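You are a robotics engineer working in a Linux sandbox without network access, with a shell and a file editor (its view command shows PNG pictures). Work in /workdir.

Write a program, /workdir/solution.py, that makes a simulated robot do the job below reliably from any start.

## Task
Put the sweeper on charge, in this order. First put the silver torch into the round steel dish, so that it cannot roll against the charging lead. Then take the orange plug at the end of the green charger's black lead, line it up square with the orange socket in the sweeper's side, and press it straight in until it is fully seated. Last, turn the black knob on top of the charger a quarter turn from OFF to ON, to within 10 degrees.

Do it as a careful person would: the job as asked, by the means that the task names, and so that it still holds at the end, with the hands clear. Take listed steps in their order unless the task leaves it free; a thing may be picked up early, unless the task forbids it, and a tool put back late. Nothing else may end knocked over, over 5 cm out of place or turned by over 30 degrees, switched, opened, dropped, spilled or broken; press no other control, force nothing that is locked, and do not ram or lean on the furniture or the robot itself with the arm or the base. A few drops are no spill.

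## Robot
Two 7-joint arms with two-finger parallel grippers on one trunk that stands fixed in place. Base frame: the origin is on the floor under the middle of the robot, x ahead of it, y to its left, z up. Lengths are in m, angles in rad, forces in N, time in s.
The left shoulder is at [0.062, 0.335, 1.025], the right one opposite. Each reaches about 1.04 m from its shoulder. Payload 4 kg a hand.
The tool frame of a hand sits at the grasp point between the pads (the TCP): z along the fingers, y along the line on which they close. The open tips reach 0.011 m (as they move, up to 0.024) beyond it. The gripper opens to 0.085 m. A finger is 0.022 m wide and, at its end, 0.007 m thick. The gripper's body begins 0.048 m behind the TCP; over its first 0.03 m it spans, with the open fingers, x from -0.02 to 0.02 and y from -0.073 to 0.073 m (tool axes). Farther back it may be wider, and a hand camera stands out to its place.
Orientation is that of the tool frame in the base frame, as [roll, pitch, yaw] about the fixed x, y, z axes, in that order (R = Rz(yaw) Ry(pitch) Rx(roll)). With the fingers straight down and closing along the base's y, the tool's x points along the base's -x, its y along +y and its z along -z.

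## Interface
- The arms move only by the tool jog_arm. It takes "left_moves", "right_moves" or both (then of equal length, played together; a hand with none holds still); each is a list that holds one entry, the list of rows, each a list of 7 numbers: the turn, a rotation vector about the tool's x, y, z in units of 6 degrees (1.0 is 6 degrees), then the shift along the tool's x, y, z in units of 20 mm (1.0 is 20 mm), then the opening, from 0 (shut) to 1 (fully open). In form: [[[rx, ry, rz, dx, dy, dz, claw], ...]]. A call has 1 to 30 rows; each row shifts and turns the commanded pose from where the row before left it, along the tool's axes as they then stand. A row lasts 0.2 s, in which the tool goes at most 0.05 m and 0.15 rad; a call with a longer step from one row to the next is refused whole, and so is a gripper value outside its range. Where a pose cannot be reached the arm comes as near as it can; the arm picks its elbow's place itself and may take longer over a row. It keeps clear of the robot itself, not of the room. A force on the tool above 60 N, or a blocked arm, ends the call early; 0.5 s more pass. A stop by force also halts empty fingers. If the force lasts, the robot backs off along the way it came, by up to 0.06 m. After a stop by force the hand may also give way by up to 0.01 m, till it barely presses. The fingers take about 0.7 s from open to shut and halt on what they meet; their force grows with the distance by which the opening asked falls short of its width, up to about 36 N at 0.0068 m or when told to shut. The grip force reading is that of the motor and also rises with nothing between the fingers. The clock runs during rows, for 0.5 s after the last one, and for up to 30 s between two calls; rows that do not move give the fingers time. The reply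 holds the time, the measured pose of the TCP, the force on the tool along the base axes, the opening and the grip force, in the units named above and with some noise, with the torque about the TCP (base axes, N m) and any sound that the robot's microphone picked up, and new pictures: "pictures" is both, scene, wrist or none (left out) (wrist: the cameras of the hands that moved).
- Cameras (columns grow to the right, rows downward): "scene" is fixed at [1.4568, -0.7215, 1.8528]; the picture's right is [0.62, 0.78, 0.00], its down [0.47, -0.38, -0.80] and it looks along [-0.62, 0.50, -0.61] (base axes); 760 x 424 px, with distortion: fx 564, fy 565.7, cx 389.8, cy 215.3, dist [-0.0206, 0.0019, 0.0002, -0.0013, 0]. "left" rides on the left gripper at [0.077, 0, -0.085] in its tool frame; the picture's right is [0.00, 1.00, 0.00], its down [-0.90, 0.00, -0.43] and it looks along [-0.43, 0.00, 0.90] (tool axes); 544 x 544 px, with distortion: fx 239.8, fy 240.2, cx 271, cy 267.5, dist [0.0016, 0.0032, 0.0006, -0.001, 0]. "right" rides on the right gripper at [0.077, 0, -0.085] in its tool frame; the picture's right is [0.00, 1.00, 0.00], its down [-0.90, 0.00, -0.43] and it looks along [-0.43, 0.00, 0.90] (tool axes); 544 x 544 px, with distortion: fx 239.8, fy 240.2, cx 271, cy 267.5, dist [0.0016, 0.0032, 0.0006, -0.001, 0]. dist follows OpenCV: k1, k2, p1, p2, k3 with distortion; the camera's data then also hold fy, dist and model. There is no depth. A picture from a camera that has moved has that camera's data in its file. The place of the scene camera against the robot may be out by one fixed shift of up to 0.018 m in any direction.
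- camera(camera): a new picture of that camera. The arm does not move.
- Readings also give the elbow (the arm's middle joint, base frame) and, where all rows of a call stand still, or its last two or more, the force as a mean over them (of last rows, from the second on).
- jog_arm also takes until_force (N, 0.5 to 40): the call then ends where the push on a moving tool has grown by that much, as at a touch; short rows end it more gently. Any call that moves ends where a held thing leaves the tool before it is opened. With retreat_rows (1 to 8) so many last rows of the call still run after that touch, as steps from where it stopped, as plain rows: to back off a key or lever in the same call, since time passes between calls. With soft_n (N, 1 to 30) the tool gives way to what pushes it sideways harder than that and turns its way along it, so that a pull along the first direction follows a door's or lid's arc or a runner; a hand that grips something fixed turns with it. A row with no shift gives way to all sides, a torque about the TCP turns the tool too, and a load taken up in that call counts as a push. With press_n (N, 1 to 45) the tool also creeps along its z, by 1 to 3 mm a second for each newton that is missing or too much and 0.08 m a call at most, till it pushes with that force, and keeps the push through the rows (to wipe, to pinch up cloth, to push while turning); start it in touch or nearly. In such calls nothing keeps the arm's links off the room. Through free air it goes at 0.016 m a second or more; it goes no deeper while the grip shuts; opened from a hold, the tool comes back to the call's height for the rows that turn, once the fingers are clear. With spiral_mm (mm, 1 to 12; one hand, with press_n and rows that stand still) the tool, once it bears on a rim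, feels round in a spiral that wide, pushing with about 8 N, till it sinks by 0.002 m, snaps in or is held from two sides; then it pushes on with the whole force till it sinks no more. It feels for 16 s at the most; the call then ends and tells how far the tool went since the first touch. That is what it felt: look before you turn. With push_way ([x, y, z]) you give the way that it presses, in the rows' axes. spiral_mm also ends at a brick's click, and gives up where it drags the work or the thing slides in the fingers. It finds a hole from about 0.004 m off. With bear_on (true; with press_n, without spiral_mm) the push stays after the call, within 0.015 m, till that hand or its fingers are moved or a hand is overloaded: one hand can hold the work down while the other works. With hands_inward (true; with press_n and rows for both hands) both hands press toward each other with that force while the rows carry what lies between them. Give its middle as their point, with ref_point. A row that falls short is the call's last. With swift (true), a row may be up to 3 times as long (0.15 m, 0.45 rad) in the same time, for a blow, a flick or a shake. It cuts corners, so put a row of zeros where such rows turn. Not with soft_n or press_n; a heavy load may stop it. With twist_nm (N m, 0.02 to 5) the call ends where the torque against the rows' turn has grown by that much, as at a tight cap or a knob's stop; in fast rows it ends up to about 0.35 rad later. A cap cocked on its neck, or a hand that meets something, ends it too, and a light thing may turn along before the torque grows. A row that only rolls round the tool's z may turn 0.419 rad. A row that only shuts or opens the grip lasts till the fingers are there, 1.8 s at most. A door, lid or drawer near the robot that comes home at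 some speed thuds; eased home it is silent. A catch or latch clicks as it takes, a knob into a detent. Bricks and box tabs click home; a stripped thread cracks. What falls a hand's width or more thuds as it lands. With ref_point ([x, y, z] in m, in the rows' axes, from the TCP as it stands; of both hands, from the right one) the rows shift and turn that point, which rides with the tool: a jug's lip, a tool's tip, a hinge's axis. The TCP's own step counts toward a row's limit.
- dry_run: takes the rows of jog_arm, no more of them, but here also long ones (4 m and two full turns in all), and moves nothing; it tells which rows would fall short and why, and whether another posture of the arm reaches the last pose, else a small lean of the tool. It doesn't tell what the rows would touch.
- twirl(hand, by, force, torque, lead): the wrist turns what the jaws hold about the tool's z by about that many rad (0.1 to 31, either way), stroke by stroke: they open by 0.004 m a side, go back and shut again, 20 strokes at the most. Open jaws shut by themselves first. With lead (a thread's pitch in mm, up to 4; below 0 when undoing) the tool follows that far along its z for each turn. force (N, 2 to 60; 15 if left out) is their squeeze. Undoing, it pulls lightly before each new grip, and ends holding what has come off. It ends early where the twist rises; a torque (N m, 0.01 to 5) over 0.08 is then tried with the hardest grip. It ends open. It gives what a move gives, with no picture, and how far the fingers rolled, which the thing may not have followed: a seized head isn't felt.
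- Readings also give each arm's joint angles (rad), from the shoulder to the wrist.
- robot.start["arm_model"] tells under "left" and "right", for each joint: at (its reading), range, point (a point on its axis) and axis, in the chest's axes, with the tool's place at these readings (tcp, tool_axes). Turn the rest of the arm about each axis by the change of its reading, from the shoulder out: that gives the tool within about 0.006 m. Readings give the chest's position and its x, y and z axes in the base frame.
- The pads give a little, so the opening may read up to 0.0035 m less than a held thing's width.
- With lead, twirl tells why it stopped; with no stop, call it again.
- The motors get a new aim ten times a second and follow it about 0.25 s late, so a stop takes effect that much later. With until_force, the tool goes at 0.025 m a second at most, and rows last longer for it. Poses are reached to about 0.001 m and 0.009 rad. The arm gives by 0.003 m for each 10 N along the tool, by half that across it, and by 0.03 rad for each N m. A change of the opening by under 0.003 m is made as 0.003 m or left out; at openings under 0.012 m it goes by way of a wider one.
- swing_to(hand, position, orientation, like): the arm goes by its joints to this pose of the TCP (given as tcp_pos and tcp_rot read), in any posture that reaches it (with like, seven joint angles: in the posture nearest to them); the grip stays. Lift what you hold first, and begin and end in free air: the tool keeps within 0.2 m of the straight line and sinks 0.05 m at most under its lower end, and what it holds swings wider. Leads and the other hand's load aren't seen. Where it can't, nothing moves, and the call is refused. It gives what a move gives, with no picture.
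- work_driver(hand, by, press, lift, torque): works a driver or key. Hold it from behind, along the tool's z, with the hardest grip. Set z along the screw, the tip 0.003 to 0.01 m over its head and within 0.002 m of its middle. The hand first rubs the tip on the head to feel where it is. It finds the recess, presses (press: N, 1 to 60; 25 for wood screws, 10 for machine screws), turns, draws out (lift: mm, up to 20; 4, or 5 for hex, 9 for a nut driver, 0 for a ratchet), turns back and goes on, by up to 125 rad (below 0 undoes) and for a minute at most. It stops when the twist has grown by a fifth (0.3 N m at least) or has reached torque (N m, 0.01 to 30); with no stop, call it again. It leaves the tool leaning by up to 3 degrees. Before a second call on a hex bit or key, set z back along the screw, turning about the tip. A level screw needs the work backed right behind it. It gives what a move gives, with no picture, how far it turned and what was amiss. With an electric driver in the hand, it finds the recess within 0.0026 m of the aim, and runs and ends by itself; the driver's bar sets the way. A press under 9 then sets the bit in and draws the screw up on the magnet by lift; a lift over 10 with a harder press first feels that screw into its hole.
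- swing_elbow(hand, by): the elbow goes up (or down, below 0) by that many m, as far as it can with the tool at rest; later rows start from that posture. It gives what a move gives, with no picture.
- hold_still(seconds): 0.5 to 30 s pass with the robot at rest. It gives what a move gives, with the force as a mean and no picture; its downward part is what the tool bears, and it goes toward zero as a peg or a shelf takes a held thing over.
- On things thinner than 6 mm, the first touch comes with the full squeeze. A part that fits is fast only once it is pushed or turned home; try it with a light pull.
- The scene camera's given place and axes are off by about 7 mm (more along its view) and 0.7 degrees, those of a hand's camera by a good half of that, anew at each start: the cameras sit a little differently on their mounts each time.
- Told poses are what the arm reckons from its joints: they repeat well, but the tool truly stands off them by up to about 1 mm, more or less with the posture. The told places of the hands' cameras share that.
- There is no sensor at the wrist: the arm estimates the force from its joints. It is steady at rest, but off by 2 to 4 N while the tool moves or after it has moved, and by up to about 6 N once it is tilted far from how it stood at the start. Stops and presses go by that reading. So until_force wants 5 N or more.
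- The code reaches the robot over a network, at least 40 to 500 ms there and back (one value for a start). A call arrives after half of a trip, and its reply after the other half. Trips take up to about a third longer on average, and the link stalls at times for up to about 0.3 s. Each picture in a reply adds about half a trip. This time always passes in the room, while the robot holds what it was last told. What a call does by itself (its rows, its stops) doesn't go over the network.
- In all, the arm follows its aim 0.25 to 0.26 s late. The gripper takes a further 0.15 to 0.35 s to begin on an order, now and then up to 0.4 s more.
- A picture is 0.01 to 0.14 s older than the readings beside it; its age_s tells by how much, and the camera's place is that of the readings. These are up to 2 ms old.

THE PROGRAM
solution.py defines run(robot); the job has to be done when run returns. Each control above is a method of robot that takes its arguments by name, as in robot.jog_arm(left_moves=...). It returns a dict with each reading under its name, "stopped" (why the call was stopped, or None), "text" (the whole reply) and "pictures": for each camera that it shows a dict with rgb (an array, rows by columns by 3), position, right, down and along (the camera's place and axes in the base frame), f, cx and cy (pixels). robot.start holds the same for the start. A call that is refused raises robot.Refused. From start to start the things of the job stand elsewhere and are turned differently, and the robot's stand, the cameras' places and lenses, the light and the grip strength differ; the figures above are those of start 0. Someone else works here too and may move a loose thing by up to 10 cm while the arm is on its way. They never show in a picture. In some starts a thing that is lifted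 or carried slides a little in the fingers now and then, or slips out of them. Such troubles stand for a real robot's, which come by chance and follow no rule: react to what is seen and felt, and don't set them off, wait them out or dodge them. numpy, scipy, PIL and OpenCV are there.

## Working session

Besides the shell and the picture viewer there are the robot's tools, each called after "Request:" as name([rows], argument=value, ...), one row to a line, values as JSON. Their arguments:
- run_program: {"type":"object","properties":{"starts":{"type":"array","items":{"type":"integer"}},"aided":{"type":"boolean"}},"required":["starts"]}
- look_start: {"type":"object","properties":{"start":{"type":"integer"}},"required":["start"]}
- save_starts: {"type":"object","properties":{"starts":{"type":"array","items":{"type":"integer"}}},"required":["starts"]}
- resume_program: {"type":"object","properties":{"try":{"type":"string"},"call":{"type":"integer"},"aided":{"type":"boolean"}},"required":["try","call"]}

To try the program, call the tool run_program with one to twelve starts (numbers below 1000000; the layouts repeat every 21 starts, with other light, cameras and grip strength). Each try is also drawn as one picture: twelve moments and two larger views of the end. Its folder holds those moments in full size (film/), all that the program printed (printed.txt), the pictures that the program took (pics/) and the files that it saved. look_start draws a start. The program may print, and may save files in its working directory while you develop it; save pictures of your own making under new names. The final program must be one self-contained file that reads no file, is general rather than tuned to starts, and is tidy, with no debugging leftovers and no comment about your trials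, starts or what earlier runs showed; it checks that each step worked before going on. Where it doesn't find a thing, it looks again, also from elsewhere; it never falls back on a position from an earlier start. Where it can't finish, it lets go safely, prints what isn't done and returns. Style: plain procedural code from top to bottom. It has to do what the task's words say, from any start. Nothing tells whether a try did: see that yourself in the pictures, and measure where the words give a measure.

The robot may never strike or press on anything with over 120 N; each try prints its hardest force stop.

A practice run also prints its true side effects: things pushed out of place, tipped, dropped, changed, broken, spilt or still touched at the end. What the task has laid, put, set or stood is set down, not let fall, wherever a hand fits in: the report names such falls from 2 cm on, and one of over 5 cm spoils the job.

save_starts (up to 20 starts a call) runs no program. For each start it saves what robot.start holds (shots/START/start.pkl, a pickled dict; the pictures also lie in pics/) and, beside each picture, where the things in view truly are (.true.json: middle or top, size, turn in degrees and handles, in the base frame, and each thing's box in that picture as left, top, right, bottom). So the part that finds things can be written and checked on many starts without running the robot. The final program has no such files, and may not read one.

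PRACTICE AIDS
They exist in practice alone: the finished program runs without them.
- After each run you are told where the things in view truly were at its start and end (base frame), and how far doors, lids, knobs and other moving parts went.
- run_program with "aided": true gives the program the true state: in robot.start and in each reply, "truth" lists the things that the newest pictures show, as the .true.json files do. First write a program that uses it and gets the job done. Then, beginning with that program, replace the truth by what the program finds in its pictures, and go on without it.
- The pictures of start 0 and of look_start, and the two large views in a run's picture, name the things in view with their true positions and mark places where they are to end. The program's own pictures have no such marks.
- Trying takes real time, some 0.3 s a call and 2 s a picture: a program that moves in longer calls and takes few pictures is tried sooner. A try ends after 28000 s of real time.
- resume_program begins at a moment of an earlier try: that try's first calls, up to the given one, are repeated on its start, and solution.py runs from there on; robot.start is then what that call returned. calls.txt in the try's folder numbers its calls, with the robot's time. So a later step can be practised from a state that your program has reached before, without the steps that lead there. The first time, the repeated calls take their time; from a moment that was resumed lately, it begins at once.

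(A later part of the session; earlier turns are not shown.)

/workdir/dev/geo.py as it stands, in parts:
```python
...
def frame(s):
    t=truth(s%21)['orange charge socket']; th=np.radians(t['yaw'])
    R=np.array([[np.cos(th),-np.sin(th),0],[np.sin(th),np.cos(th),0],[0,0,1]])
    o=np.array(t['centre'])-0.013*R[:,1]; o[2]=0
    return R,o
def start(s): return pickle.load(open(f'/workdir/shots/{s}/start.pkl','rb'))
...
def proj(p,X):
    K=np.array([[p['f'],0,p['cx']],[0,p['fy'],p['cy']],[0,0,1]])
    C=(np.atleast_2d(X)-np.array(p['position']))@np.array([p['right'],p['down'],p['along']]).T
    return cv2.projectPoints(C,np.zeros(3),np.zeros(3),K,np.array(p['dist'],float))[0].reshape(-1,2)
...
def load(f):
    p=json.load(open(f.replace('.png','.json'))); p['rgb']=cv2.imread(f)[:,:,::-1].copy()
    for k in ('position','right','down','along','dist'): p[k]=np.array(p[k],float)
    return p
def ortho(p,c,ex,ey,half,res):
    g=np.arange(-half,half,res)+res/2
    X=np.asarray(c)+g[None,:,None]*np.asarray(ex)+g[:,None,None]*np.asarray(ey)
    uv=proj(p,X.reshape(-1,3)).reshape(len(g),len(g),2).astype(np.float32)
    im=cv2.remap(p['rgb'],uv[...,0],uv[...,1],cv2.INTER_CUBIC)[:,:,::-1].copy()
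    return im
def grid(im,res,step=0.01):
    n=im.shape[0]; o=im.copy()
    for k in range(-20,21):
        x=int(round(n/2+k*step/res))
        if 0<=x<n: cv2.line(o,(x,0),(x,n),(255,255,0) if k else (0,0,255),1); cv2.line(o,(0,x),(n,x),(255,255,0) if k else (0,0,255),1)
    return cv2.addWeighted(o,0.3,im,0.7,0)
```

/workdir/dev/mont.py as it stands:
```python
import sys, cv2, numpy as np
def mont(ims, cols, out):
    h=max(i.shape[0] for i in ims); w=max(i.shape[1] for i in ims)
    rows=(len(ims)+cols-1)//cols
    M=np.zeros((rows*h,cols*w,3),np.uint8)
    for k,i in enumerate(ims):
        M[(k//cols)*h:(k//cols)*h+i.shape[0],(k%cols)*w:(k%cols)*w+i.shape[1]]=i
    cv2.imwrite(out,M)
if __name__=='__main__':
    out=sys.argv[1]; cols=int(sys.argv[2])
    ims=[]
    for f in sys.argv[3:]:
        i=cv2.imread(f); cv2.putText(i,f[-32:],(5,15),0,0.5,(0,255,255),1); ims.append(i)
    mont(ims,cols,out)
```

View /workdir/dev/m1.png

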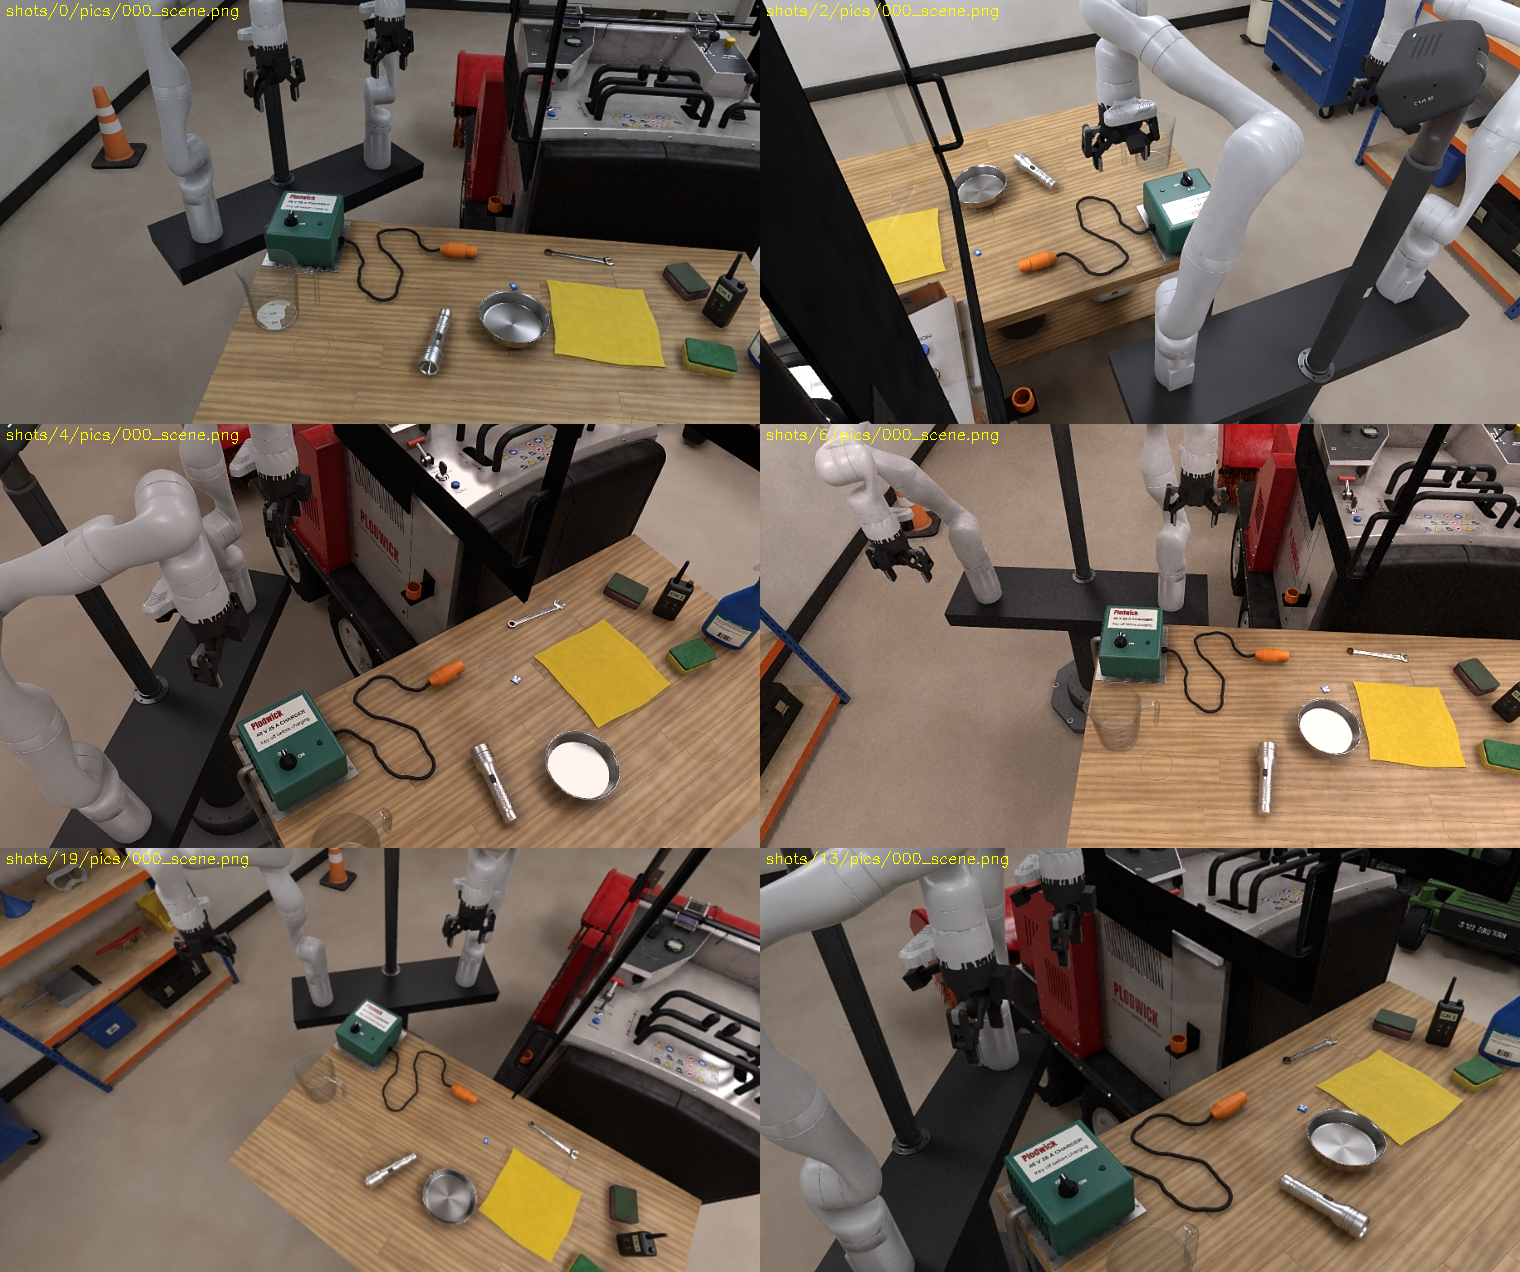

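View /workdir/dev/m2.png

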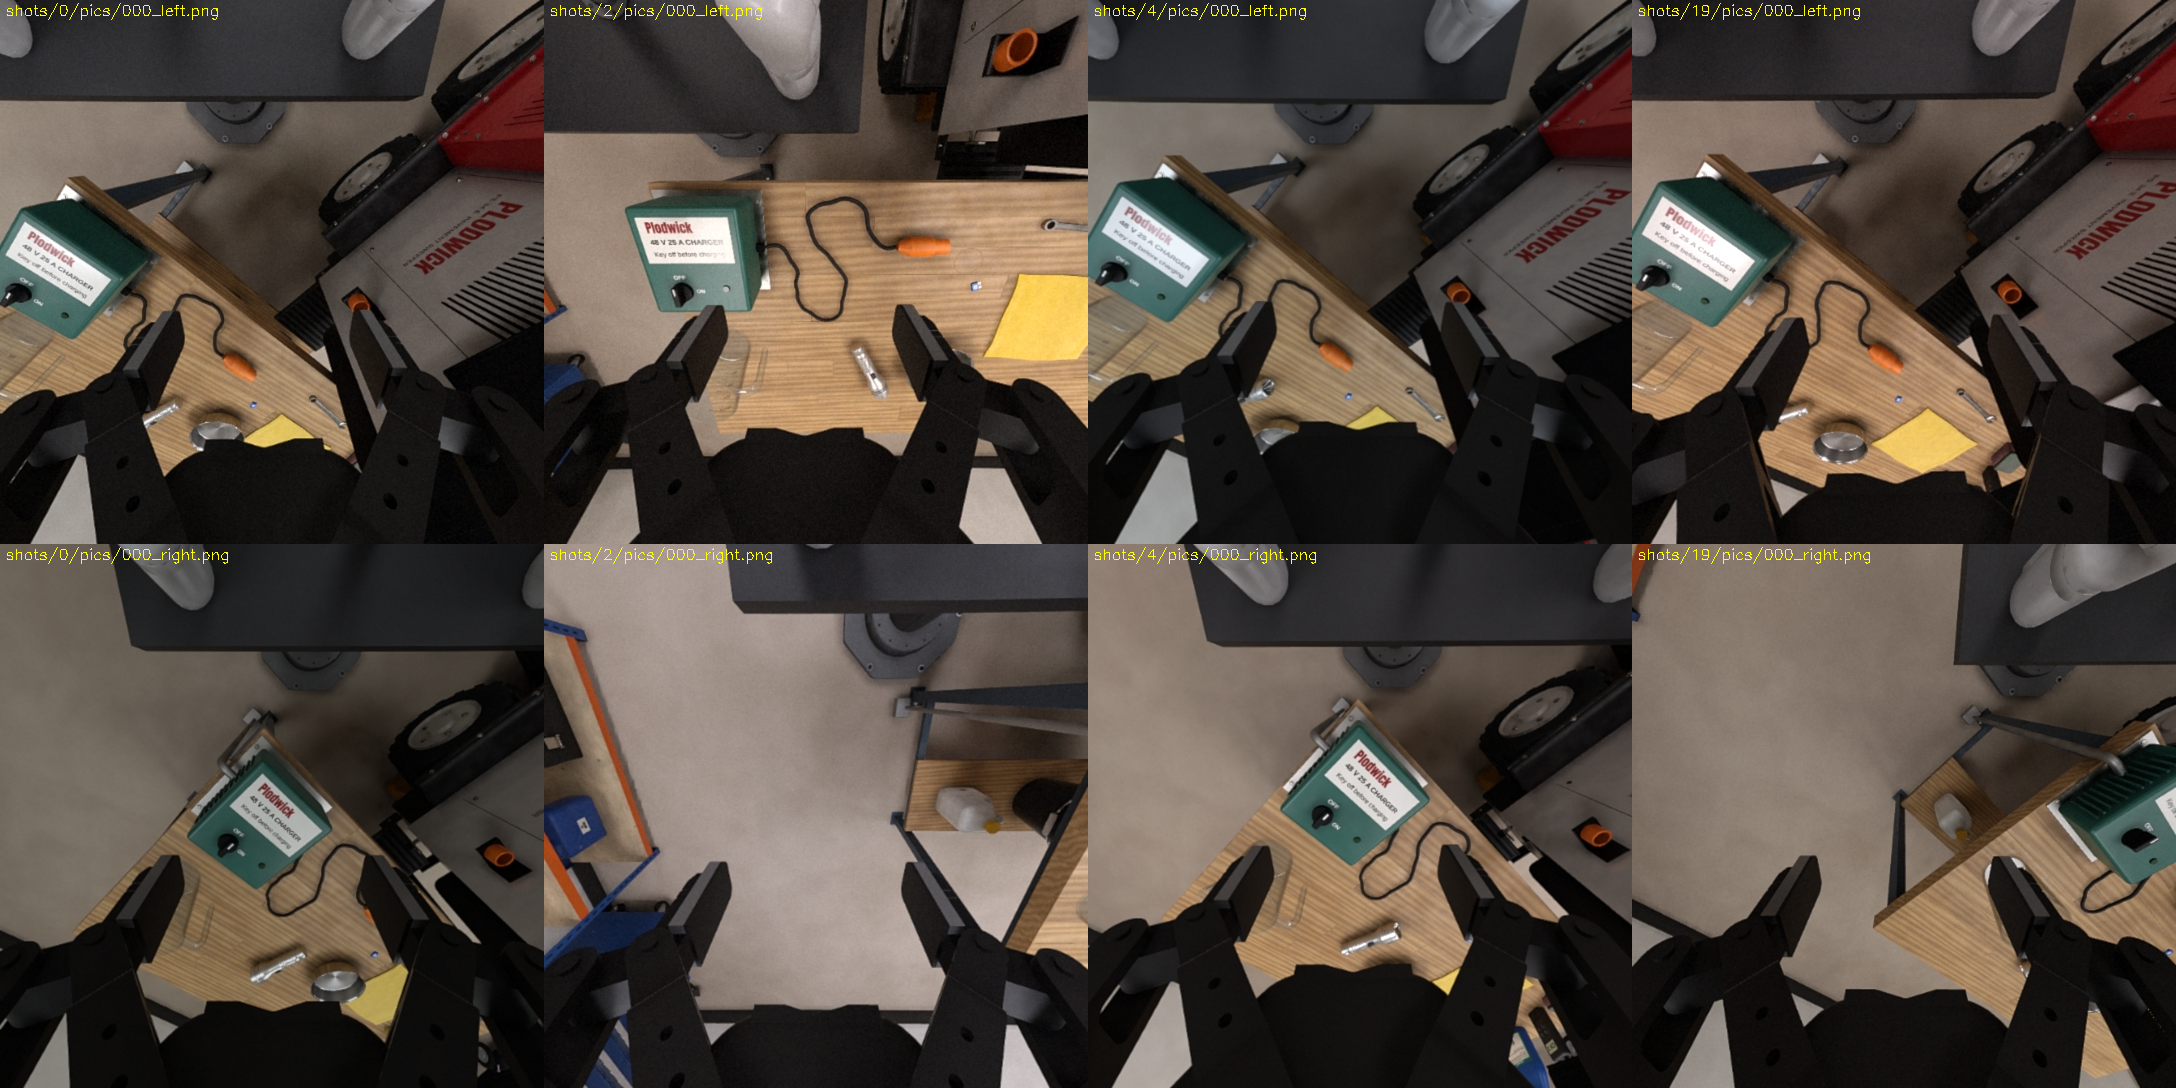

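```bash
cd /workdir; cat > dev/t_col.py <<'EOF'
import sys; sys.path.insert(0,'/workdir/dev')
from geo import *
np.set_printoptions(precision=2,suppress=True,linewidth=200)
def samp(p,X):
    uv=proj(p,X); im=cv2.GaussianBlur(p['rgb'].astype(np.float32),(0,0),0.8)
    ok=(uv>=0).all(1)&(uv[:,0]<im.shape[1]-1)&(uv[:,1]<im.shape[0]-1)
    if not ok.any(): return np.zeros(3)
    uv=uv[ok].round().astype(int); return np.median(im[uv[:,1],uv[:,0]],0)
def ch(c): c=c+1; return np.log(c[0]/c[1]),np.log(c[1]/c[2])
for s in range(0,40,2):
    W,o=frame(s); st=start(s)
    L=lambda u,v,z: o+W@np.array([u,v,z])
    for c in ('scene','left'):
        p=st['pictures'][c]
        wood=samp(p,[L(u,v,.9) for u in np.arange(.3,.5,.02) for v in np.arange(-.15,.0,.02)])
        lab=samp(p,[L(u,v,1) for u in np.arange(.25,.3,.01) for v in np.arange(-.55,-.46,.01)])
        gr=samp(p,[L(u,v,1) for u in np.arange(.315,.37,.01) for v in np.arange(-.49,-.45,.01)])
        im=p['rgb'].astype(float)
        def best(X,r):
            x,y=proj(p,X)[0].round().astype(int); b=im[max(y-r,0):y+r,max(x-r,0):x+r].reshape(-1,3)
            if not len(b): return np.zeros(3)
            k=np.argsort(b[:,0]-b[:,1])[-40:]; return np.median(b[k],0)
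        pl=best(L(.295,-.11,.92),14); so=best(L(0,0,.86),16)
        print(s,c[:4],*[f'{n} {x.round().astype(int)} {np.array(ch(x))}' for n,x in (('wood',wood),('lab',lab),('gr',gr),('pl',pl),('so',so))])
EOF
python3 dev/t_col.py; cat > dev/t_o.py <<'EOF'
import sys; sys.path.insert(0,'/workdir/dev')
from geo import *
W,o=frame(0); k=np.array([0.467,-0.247,1.0])
ims=[]
for f in ('runs/006_start0/pics/083_right.png','runs/004_start0/pics/019_right.png','shots/0/pics/000_right.png'):
    import glob
    g=glob.glob('/workdir/'+f.replace('right','*'))[0]
    ims.append(grid(ortho(load(g),k,W[:,1],W[:,0],0.15,0.0005),0.0005,0.02))
cv2.imwrite('/workdir/dev/m1.png',np.hstack(ims))
EOF
python3 dev/t_o.py
```

```text
0 scen wood [132 108  79] [0.2  0.31] lab [ 81 106 106] [-0.26 -0.01] gr [52 89 86] [-0.53  0.03] pl [192 105  39] [0.6  0.97] so [98 42 10] [0.85 1.4 ]
0 left wood [164 131  93] [0.22 0.34] lab [228 229 227] [-0.    0.01] gr [ 77 111 105] [-0.37  0.06] pl [223 127  61] [0.56 0.72] so [128  54  14] [0.86 1.32]
2 scen wood [185 150 113] [0.21 0.29] lab [253 254 254] [-0. -0.] gr [126 158 159] [-0.22 -0.01] pl [252 144  64] [0.55 0.81] so [166  88  39] [0.63 0.8 ]
2 left wood [187 145 109] [0.25 0.29] lab [235 225 217] [0.04 0.04] gr [124 145 140] [-0.16  0.04] pl [242 126  45] [0.65 1.02] so [162  76  29] [0.75 0.94]
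4 scen wood [150 116  89] [0.26 0.26] lab [165 156 151] [0.06 0.03] gr [44 79 71] [-0.57  0.1 ] pl [192  94  32] [0.7  1.05] so [101  37   7] [0.99 1.56]
4 left wood [153 127  96] [0.19 0.27] lab [192 199 206] [-0.04 -0.03] gr [ 75 110 107] [-0.38  0.02] pl [205 120  59] [0.53 0.7 ] so [118  52  14] [0.81 1.25]
6 scen wood [177 135  99] [0.27 0.31] lab [224 204 197] [0.1  0.03] gr [58 95 87] [-0.49  0.09] pl [240 124  50] [0.66 0.89] so [140  57  14] [0.88 1.32]
6 left wood [170 128  83] [0.29 0.42] lab [235 240 243] [-0.02 -0.01] gr [121 150 150] [-0.22  0.  ] pl [227 129  50] [0.56 0.94] so [142  64  14] [0.79 1.47]
8 scen wood [145 121  94] [0.18 0.26] lab [169 175 175] [-0.03 -0.  ] gr [ 68 101  99] [-0.39  0.03] pl [184  94  29] [0.67 1.15] so [117  48  10] [0.88 1.49]
8 left wood [154 122  89] [0.23 0.32] lab [234 235 236] [-0. -0.] gr [ 74 110 105] [-0.39  0.05] pl [208 116  57] [0.58 0.7 ] so [114  46   8] [0.89 1.65]
10 scen wood [139 114  88] [0.19 0.26] lab [166 170 172] [-0.02 -0.02] gr [43 82 78] [-0.63  0.05] pl [180  98  38] [0.61 0.93] so [108  45  10] [0.86 1.43]
10 left wood [162 128  91] [0.24 0.33] lab [210 211 208] [-0.    0.02] gr [ 87 118 113] [-0.31  0.04] pl [218 116  41] [0.62 1.03] so [146  68  24] [0.75 1.02]
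12 scen wood [134 106  79] [0.23 0.29] lab [163 160 153] [0.02 0.04] gr [42 73 66] [-0.56  0.11] pl [173  86  29] [0.7  1.06] so [102  40   7] [0.93 1.62]
12 left wood [169 132  98] [0.25 0.29] lab [235 234 239] [ 0.   -0.02] gr [ 85 119 117] [-0.33  0.02] pl [231 128  63] [0.59 0.7 ] so [130  54  14] [0.88 1.29]
14 scen wood [137 107  78] [0.25 0.31] lab [180 179 178] [0.01 0.01] gr [59 90 85] [-0.41  0.05] pl [198 101  36] [0.67 1.01] so [109  43   9] [0.92 1.48]
14 left wood [180 140 101] [0.25 0.32] lab [254 254 254] [ 0. -0.] gr [102 133 128] [-0.26  0.04] pl [246 136  64] [0.59 0.73] so [139  56  13] [0.89 1.41]
16 scen wood [150 119  90] [0.22 0.28] lab [182 183 186] [-0.01 -0.02] gr [52 88 84] [-0.51  0.04] pl [204 105  40] [0.66 0.94] so [104  42  10] [0.89 1.33]
16 left wood [166 124  88] [0.29 0.34] lab [233 218 213] [0.07 0.02] gr [ 87 109 103] [-0.22  0.06] pl [219 116  55] [0.64 0.73] so [128  52  16] [0.89 1.11]
18 scen wood [145 106  73] [0.31 0.38] lab [179 173 166] [0.04 0.04] gr [61 87 78] [-0.35  0.11] pl [208 102  34] [0.71 1.06] so [104  40  10] [0.95 1.36]
18 left wood [184 135  82] [0.31 0.49] lab [253 249 242] [0.01 0.03] gr [45 34 25] [0.29 0.28] pl [252 132  50] [0.65 0.96] so [160  66  14] [0.88 1.52]
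20 scen wood [136 107  75] [0.23 0.35] lab [169 168 167] [0.01 0.01] gr [61 91 87] [-0.39  0.05] pl [197 105  37] [0.62 1.03] so [92 37  8] [0.9  1.44]
20 left wood [157 125  93] [0.22 0.3 ] lab [199 203 204] [-0.02 -0.01] gr [ 78 107 103] [-0.32  0.04] pl [208 116  54] [0.58 0.76] so [113  46  10] [0.89 1.45]
22 scen wood [146 113  85] [0.26 0.29] lab [196 190 191] [ 0.03 -0.01] gr [51 85 81] [-0.51  0.05] pl [212 112  43] [0.64 0.94] so [112  44  10] [0.92 1.41]
22 left wood [164 123  88] [0.29 0.33] lab [231 227 224] [0.02 0.01] gr [ 79 110 102] [-0.32  0.07] pl [219 116  50] [0.63 0.82] so [132  52  10] [0.92 1.53]
24 scen wood [142 112  82] [0.24 0.31] lab [171 170 171] [ 0.   -0.01] gr [53 88 83] [-0.5   0.05] pl [207 110  43] [0.63 0.92] so [101  42  12] [0.85 1.21]
24 left wood [162 128  95] [0.23 0.3 ] lab [245 246 249] [-0.   -0.01] gr [ 87 120 119] [-0.31  0.01] pl [219 121  54] [0.59 0.79] so [124  52  13] [0.87 1.32]
26 scen wood [143 114  88] [0.22 0.26] lab [184 187 194] [-0.01 -0.04] gr [56 91 89] [-0.47  0.01] pl [195 103  40] [0.63 0.93] so [102  41  10] [0.9  1.34]
26 left wood [157 121  87] [0.26 0.33] lab [230 227 225] [0.01 0.01] gr [ 83 111 105] [-0.29  0.05] pl [208 111  51] [0.62 0.77] so [117  47   9] [0.9  1.57]
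28 scen wood [156 130 102] [0.18 0.25] lab [168 177 184] [-0.05 -0.04] gr [53 95 93] [-0.58  0.02] pl [215 122  52] [0.56 0.85] so [114  49  12] [0.83 1.35]
28 left wood [161 132 100] [0.19 0.28] lab [216 227 232] [-0.05 -0.02] gr [ 81 116 114] [-0.36  0.02] pl [213 124  63] [0.53 0.67] so [122  52  12] [0.84 1.41]
30 scen wood [144 107  77] [0.29 0.33] lab [185 179 172] [0.04 0.04] gr [57 86 78] [-0.4  0.1] pl [203 101  35] [0.69 1.04] so [106  41   8] [0.94 1.49]
30 left wood [150 118  88] [0.24 0.3 ] lab [212 215 220] [-0.01 -0.02] gr [ 67 101  98] [-0.4   0.03] pl [202 112  53] [0.59 0.74] so [114  47  11] [0.87 1.39]
32 scen wood [140 119  93] [0.16 0.25] lab [170 182 188] [-0.07 -0.04] gr [43 85 83] [-0.67  0.02] pl [196 112  46] [0.56 0.87] so [100  46  14] [0.77 1.13]
32 left wood [159 127  95] [0.22 0.29] lab [212 213 215] [-0.01 -0.01] gr [ 75 107 102] [-0.35  0.04] pl [216 122  59] [0.57 0.72] so [120  51  15] [0.84 1.18]
34 scen wood [139 110  81] [0.23 0.29] lab [158 158 155] [0.   0.02] gr [45 80 74] [-0.58  0.08] pl [192 102  44] [0.62 0.83] so [107  43   9] [0.9  1.48]
34 left wood [156 118  82] [0.28 0.36] lab [212 202 199] [0.05 0.02] gr [ 83 108 102] [-0.27  0.06] pl [216 113  47] [0.65 0.86] so [119  47   8] [0.92 1.67]
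36 scen wood [166 132 103] [0.23 0.25] lab [200 194 191] [0.03 0.02] gr [ 83 107 102] [-0.25  0.05] pl [212 108  42] [0.67 0.93] so [111  43   9] [0.93 1.48]
36 left wood [164 129  95] [0.24 0.3 ] lab [238 236 238] [ 0.01 -0.01] gr [ 83 111 108] [-0.29  0.03] pl [216 118  52] [0.6  0.81] so [118  47  10] [0.91 1.47]
38 scen wood [152 119  82] [0.25 0.36] lab [211 209 203] [0.01 0.03] gr [ 73 102  94] [-0.33  0.08] pl [216 113  39] [0.64 1.05] so [114  45   8] [0.91 1.58]
38 left wood [154 121  86] [0.24 0.33] lab [221 218 216] [0.01 0.01] gr [ 79 110 104] [-0.33  0.06] pl [211 117  54] [0.59 0.77] so [122  50  10] [0.89 1.52]
```

View /workdir/dev/m1.png

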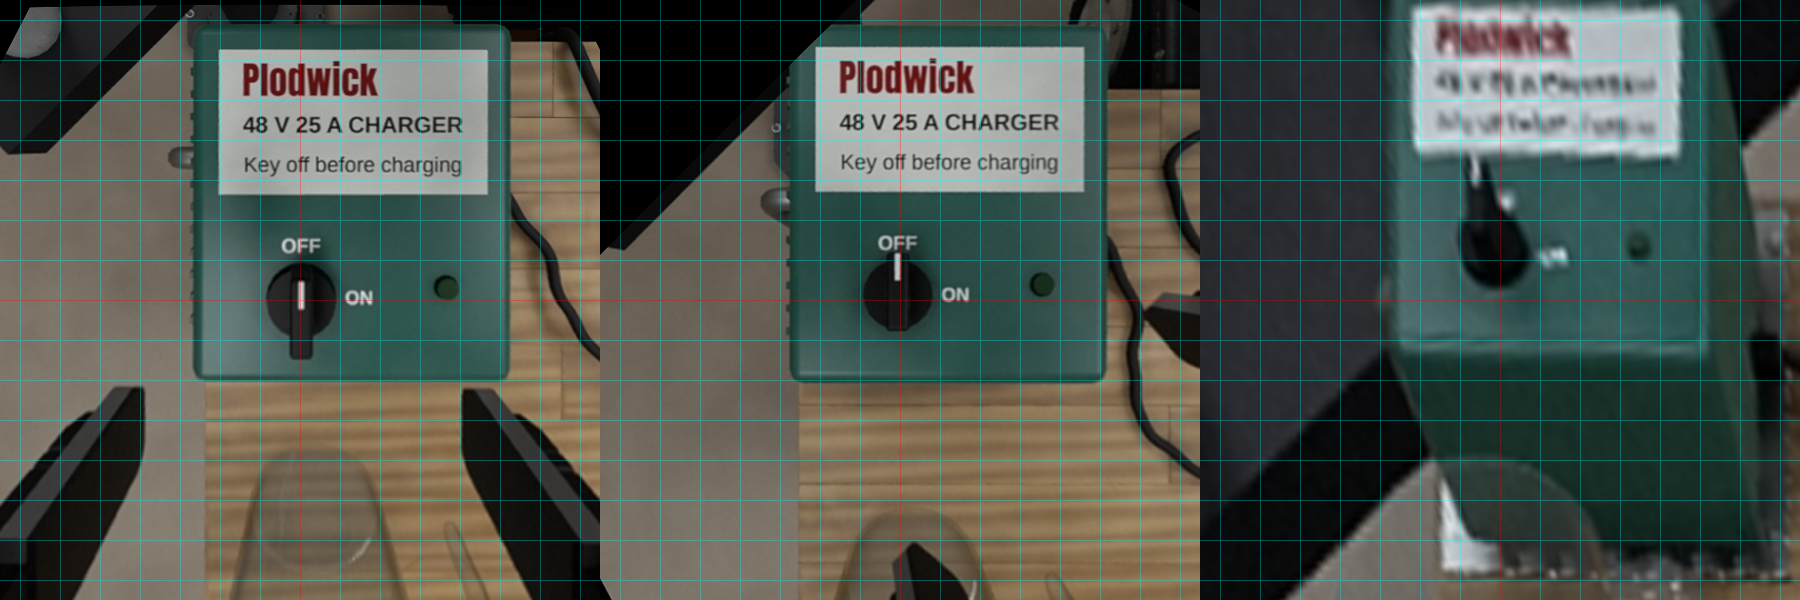

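```bash
cd /workdir; ls runs/005_start10/pics runs/006_start0/pics | grep png | tr '\n' ' '; python3 dev/mont.py dev/m1.png 3 runs/005_start10/pics/{015,017,021}*.png runs/006_start0/pics/{005,009,033}*.png; cat > dev/t_m.py <<'EOF'
import sys; sys.path.insert(0,'/workdir/dev')
from geo import *
from scipy.spatial.transform import Rotation
np.set_printoptions(precision=4,suppress=True,linewidth=200)
for s in range(0,40,4):
    st=start(s)
    for h in ('left','right'):
        p=st['pictures'][h]; R=Rotation.from_euler('xyz',st[h+'_tcp_rot']).as_matrix()
        print(s,h,R.T@(p['position']-st[h+'_tcp_pos']),R.T@p['along'],R.T@p['right'],p['f'],p['cx'],p['cy'],p['dist'],st[h+'_width'],st[h+'_tcp_pos'])
EOF
python3 dev/t_m.py
```

```text
000_left.png 000_right.png 000_scene.png 004_left.png 006_left.png 008_left.png 011_left.png 015_left.png 017_left.png 021_left.png 023_left.png 026_left.png 029_left.png 000_left.png 000_right.png 000_scene.png 005_left.png 009_left.png 016_left.png 018_left.png 022_left.png 027_left.png 028_scene.png 033_left.png 042_left.png 046_left.png 049_left.png 050_scene.png 053_left.png 068_left.png 073_left.png 074_scene.png 083_right.png 097_right.png 102_right.png 103_scene.png 0 left [ 0.0764  0.0004 -0.0836] [-0.4302 -0.0001  0.9027] [-0.0011  1.     -0.0004] 239.8 271.0 267.5 [ 0.0016  0.0032  0.0006 -0.001   0.    ] 0.0851 [0.3461, 0.1475, 1.246]
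0 right [ 0.0766  0.0005 -0.0853] [-0.4304 -0.0006  0.9026] [0.0001 1.     0.0007] 239.8 271.0 267.5 [ 0.0016  0.0032  0.0006 -0.001   0.    ] 0.0851 [0.3313, -0.1775, 1.2457]
4 left [ 0.077   0.0002 -0.0839] [-0.4291  0.0013  0.9032] [-0.0022  1.     -0.0025] 239.8 271.0 267.5 [ 0.0016  0.0032  0.0006 -0.001   0.    ] 0.0852 [0.338, 0.1637, 1.2459]
4 right [ 0.0778 -0.0004 -0.0849] [-0.4289  0.0015  0.9033] [-0.0025  1.     -0.0027] 239.8 271.0 267.5 [ 0.0016  0.0032  0.0006 -0.001   0.    ] 0.0852 [0.3416, -0.1573, 1.246]
8 left [ 0.0765  0.0003 -0.0836] [-0.4319 -0.      0.9019] [0.0008 1.     0.0003] 239.8 271.0 267.5 [ 0.0016  0.0032  0.0006 -0.001   0.    ] 0.0853 [0.3471, 0.1453, 1.2688]
8 right [ 0.0773  0.0005 -0.0851] [-0.4315  0.0011  0.9021] [ 0.0008  1.     -0.0009] 239.8 271.0 267.5 [ 0.0016  0.0032  0.0006 -0.001   0.    ] 0.0853 [0.3419, -0.1569, 1.246]
12 left [ 0.077  -0.0002 -0.0841] [-0.4293 -0.0003  0.9031] [0.0003 1.     0.0005] 239.8 271.0 267.5 [ 0.0016  0.0032  0.0006 -0.001   0.    ] 0.0853 [0.3442, 0.1515, 1.246]
12 right [ 0.0766 -0.0008 -0.0848] [-0.4286  0.0016  0.9035] [ 0.0018  1.     -0.001 ] 239.8 271.0 267.5 [ 0.0016  0.0032  0.0006 -0.001   0.    ] 0.0853 [0.3112, -0.5734, 1.2753]
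16 left [ 0.077   0.0003 -0.0838] [-0.4293 -0.0017  0.9032] [-0.0006  1.      0.0017] 239.8 271.0 267.5 [ 0.0016  0.0032  0.0006 -0.001   0.    ] 0.0853 [0.3318, 0.178, 1.2461]
16 right [ 0.0771  0.0004 -0.0852] [-0.4284 -0.0004  0.9036] [-0.0006  1.      0.0001] 239.8 271.0 267.5 [ 0.0016  0.0032  0.0006 -0.001   0.    ] 0.0853 [0.3477, -0.1438, 1.2461]
20 left [ 0.0768 -0.0004 -0.0841] [-0.4305 -0.0002  0.9026] [-0.0023  1.     -0.0008] 239.8 271.0 267.5 [ 0.0016  0.0032  0.0006 -0.001   0.    ] 0.0852 [0.3454, 0.1487, 1.246]
20 right [ 0.0764 -0.0009 -0.085 ] [-0.4305  0.0007  0.9026] [-0.0002  1.     -0.0009] 239.8 271.0 267.5 [ 0.0016  0.0032  0.0006 -0.001   0.    ] 0.0852 [0.3341, -0.1725, 1.246]
24 left [ 0.0763  0.0004 -0.0839] [-0.431  -0.0016  0.9023] [-0.0007  1.      0.0015] 239.8 271.0 267.5 [ 0.0016  0.0032  0.0006 -0.001   0.    ] 0.0851 [0.3488, 0.1405, 1.2462]
24 right [ 0.0765  0.0006 -0.0847] [-0.4319 -0.0012  0.9019] [0.0006 1.     0.0015] 239.8 271.0 267.5 [ 0.0016  0.0032  0.0006 -0.001   0.    ] 0.0851 [0.3437, -0.1536, 1.2465]
28 left [ 0.0767  0.     -0.0838] [-0.4281  0.0002  0.9038] [ 0.0006  1.     -0.    ] 239.8 271.0 267.5 [ 0.0016  0.0032  0.0006 -0.001   0.    ] 0.0852 [0.3446, 0.1515, 1.2456]
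28 right [ 0.0761  0.0005 -0.0852] [-0.4275 -0.0001  0.9041] [-0.0005  1.     -0.0001] 239.8 271.0 267.5 [ 0.0016  0.0032  0.0006 -0.001   0.    ] 0.0852 [0.3291, -0.1818, 1.246]
32 left [ 0.0773 -0.0004 -0.0838] [-0.4298 -0.0003  0.903 ] [0.0026 1.     0.0014] 239.8 271.0 267.5 [ 0.0016  0.0032  0.0006 -0.001   0.    ] 0.0851 [0.3475, 0.1449, 1.246]
32 right [ 0.0768 -0.0008 -0.0854] [-0.4292 -0.0004  0.9032] [0.0011 1.     0.0009] 239.8 271.0 267.5 [ 0.0016  0.0032  0.0006 -0.001   0.    ] 0.0851 [0.3509, -0.1365, 1.2763]
36 left [ 0.0761 -0.0002 -0.0837] [-0.4287  0.0011  0.9035] [ 0.      1.     -0.0012] 239.8 271.0 267.5 [ 0.0016  0.0032  0.0006 -0.001   0.    ] 0.0851 [0.3501, 0.1388, 1.2464]
36 right [ 0.0761  0.0001 -0.0852] [-0.4298  0.0007  0.9029] [ 0.0009  1.     -0.0003] 239.8 271.0 267.5 [ 0.0016  0.0032  0.0006 -0.001   0.    ] 0.0851 [0.3069, -0.5784, 1.246]
```

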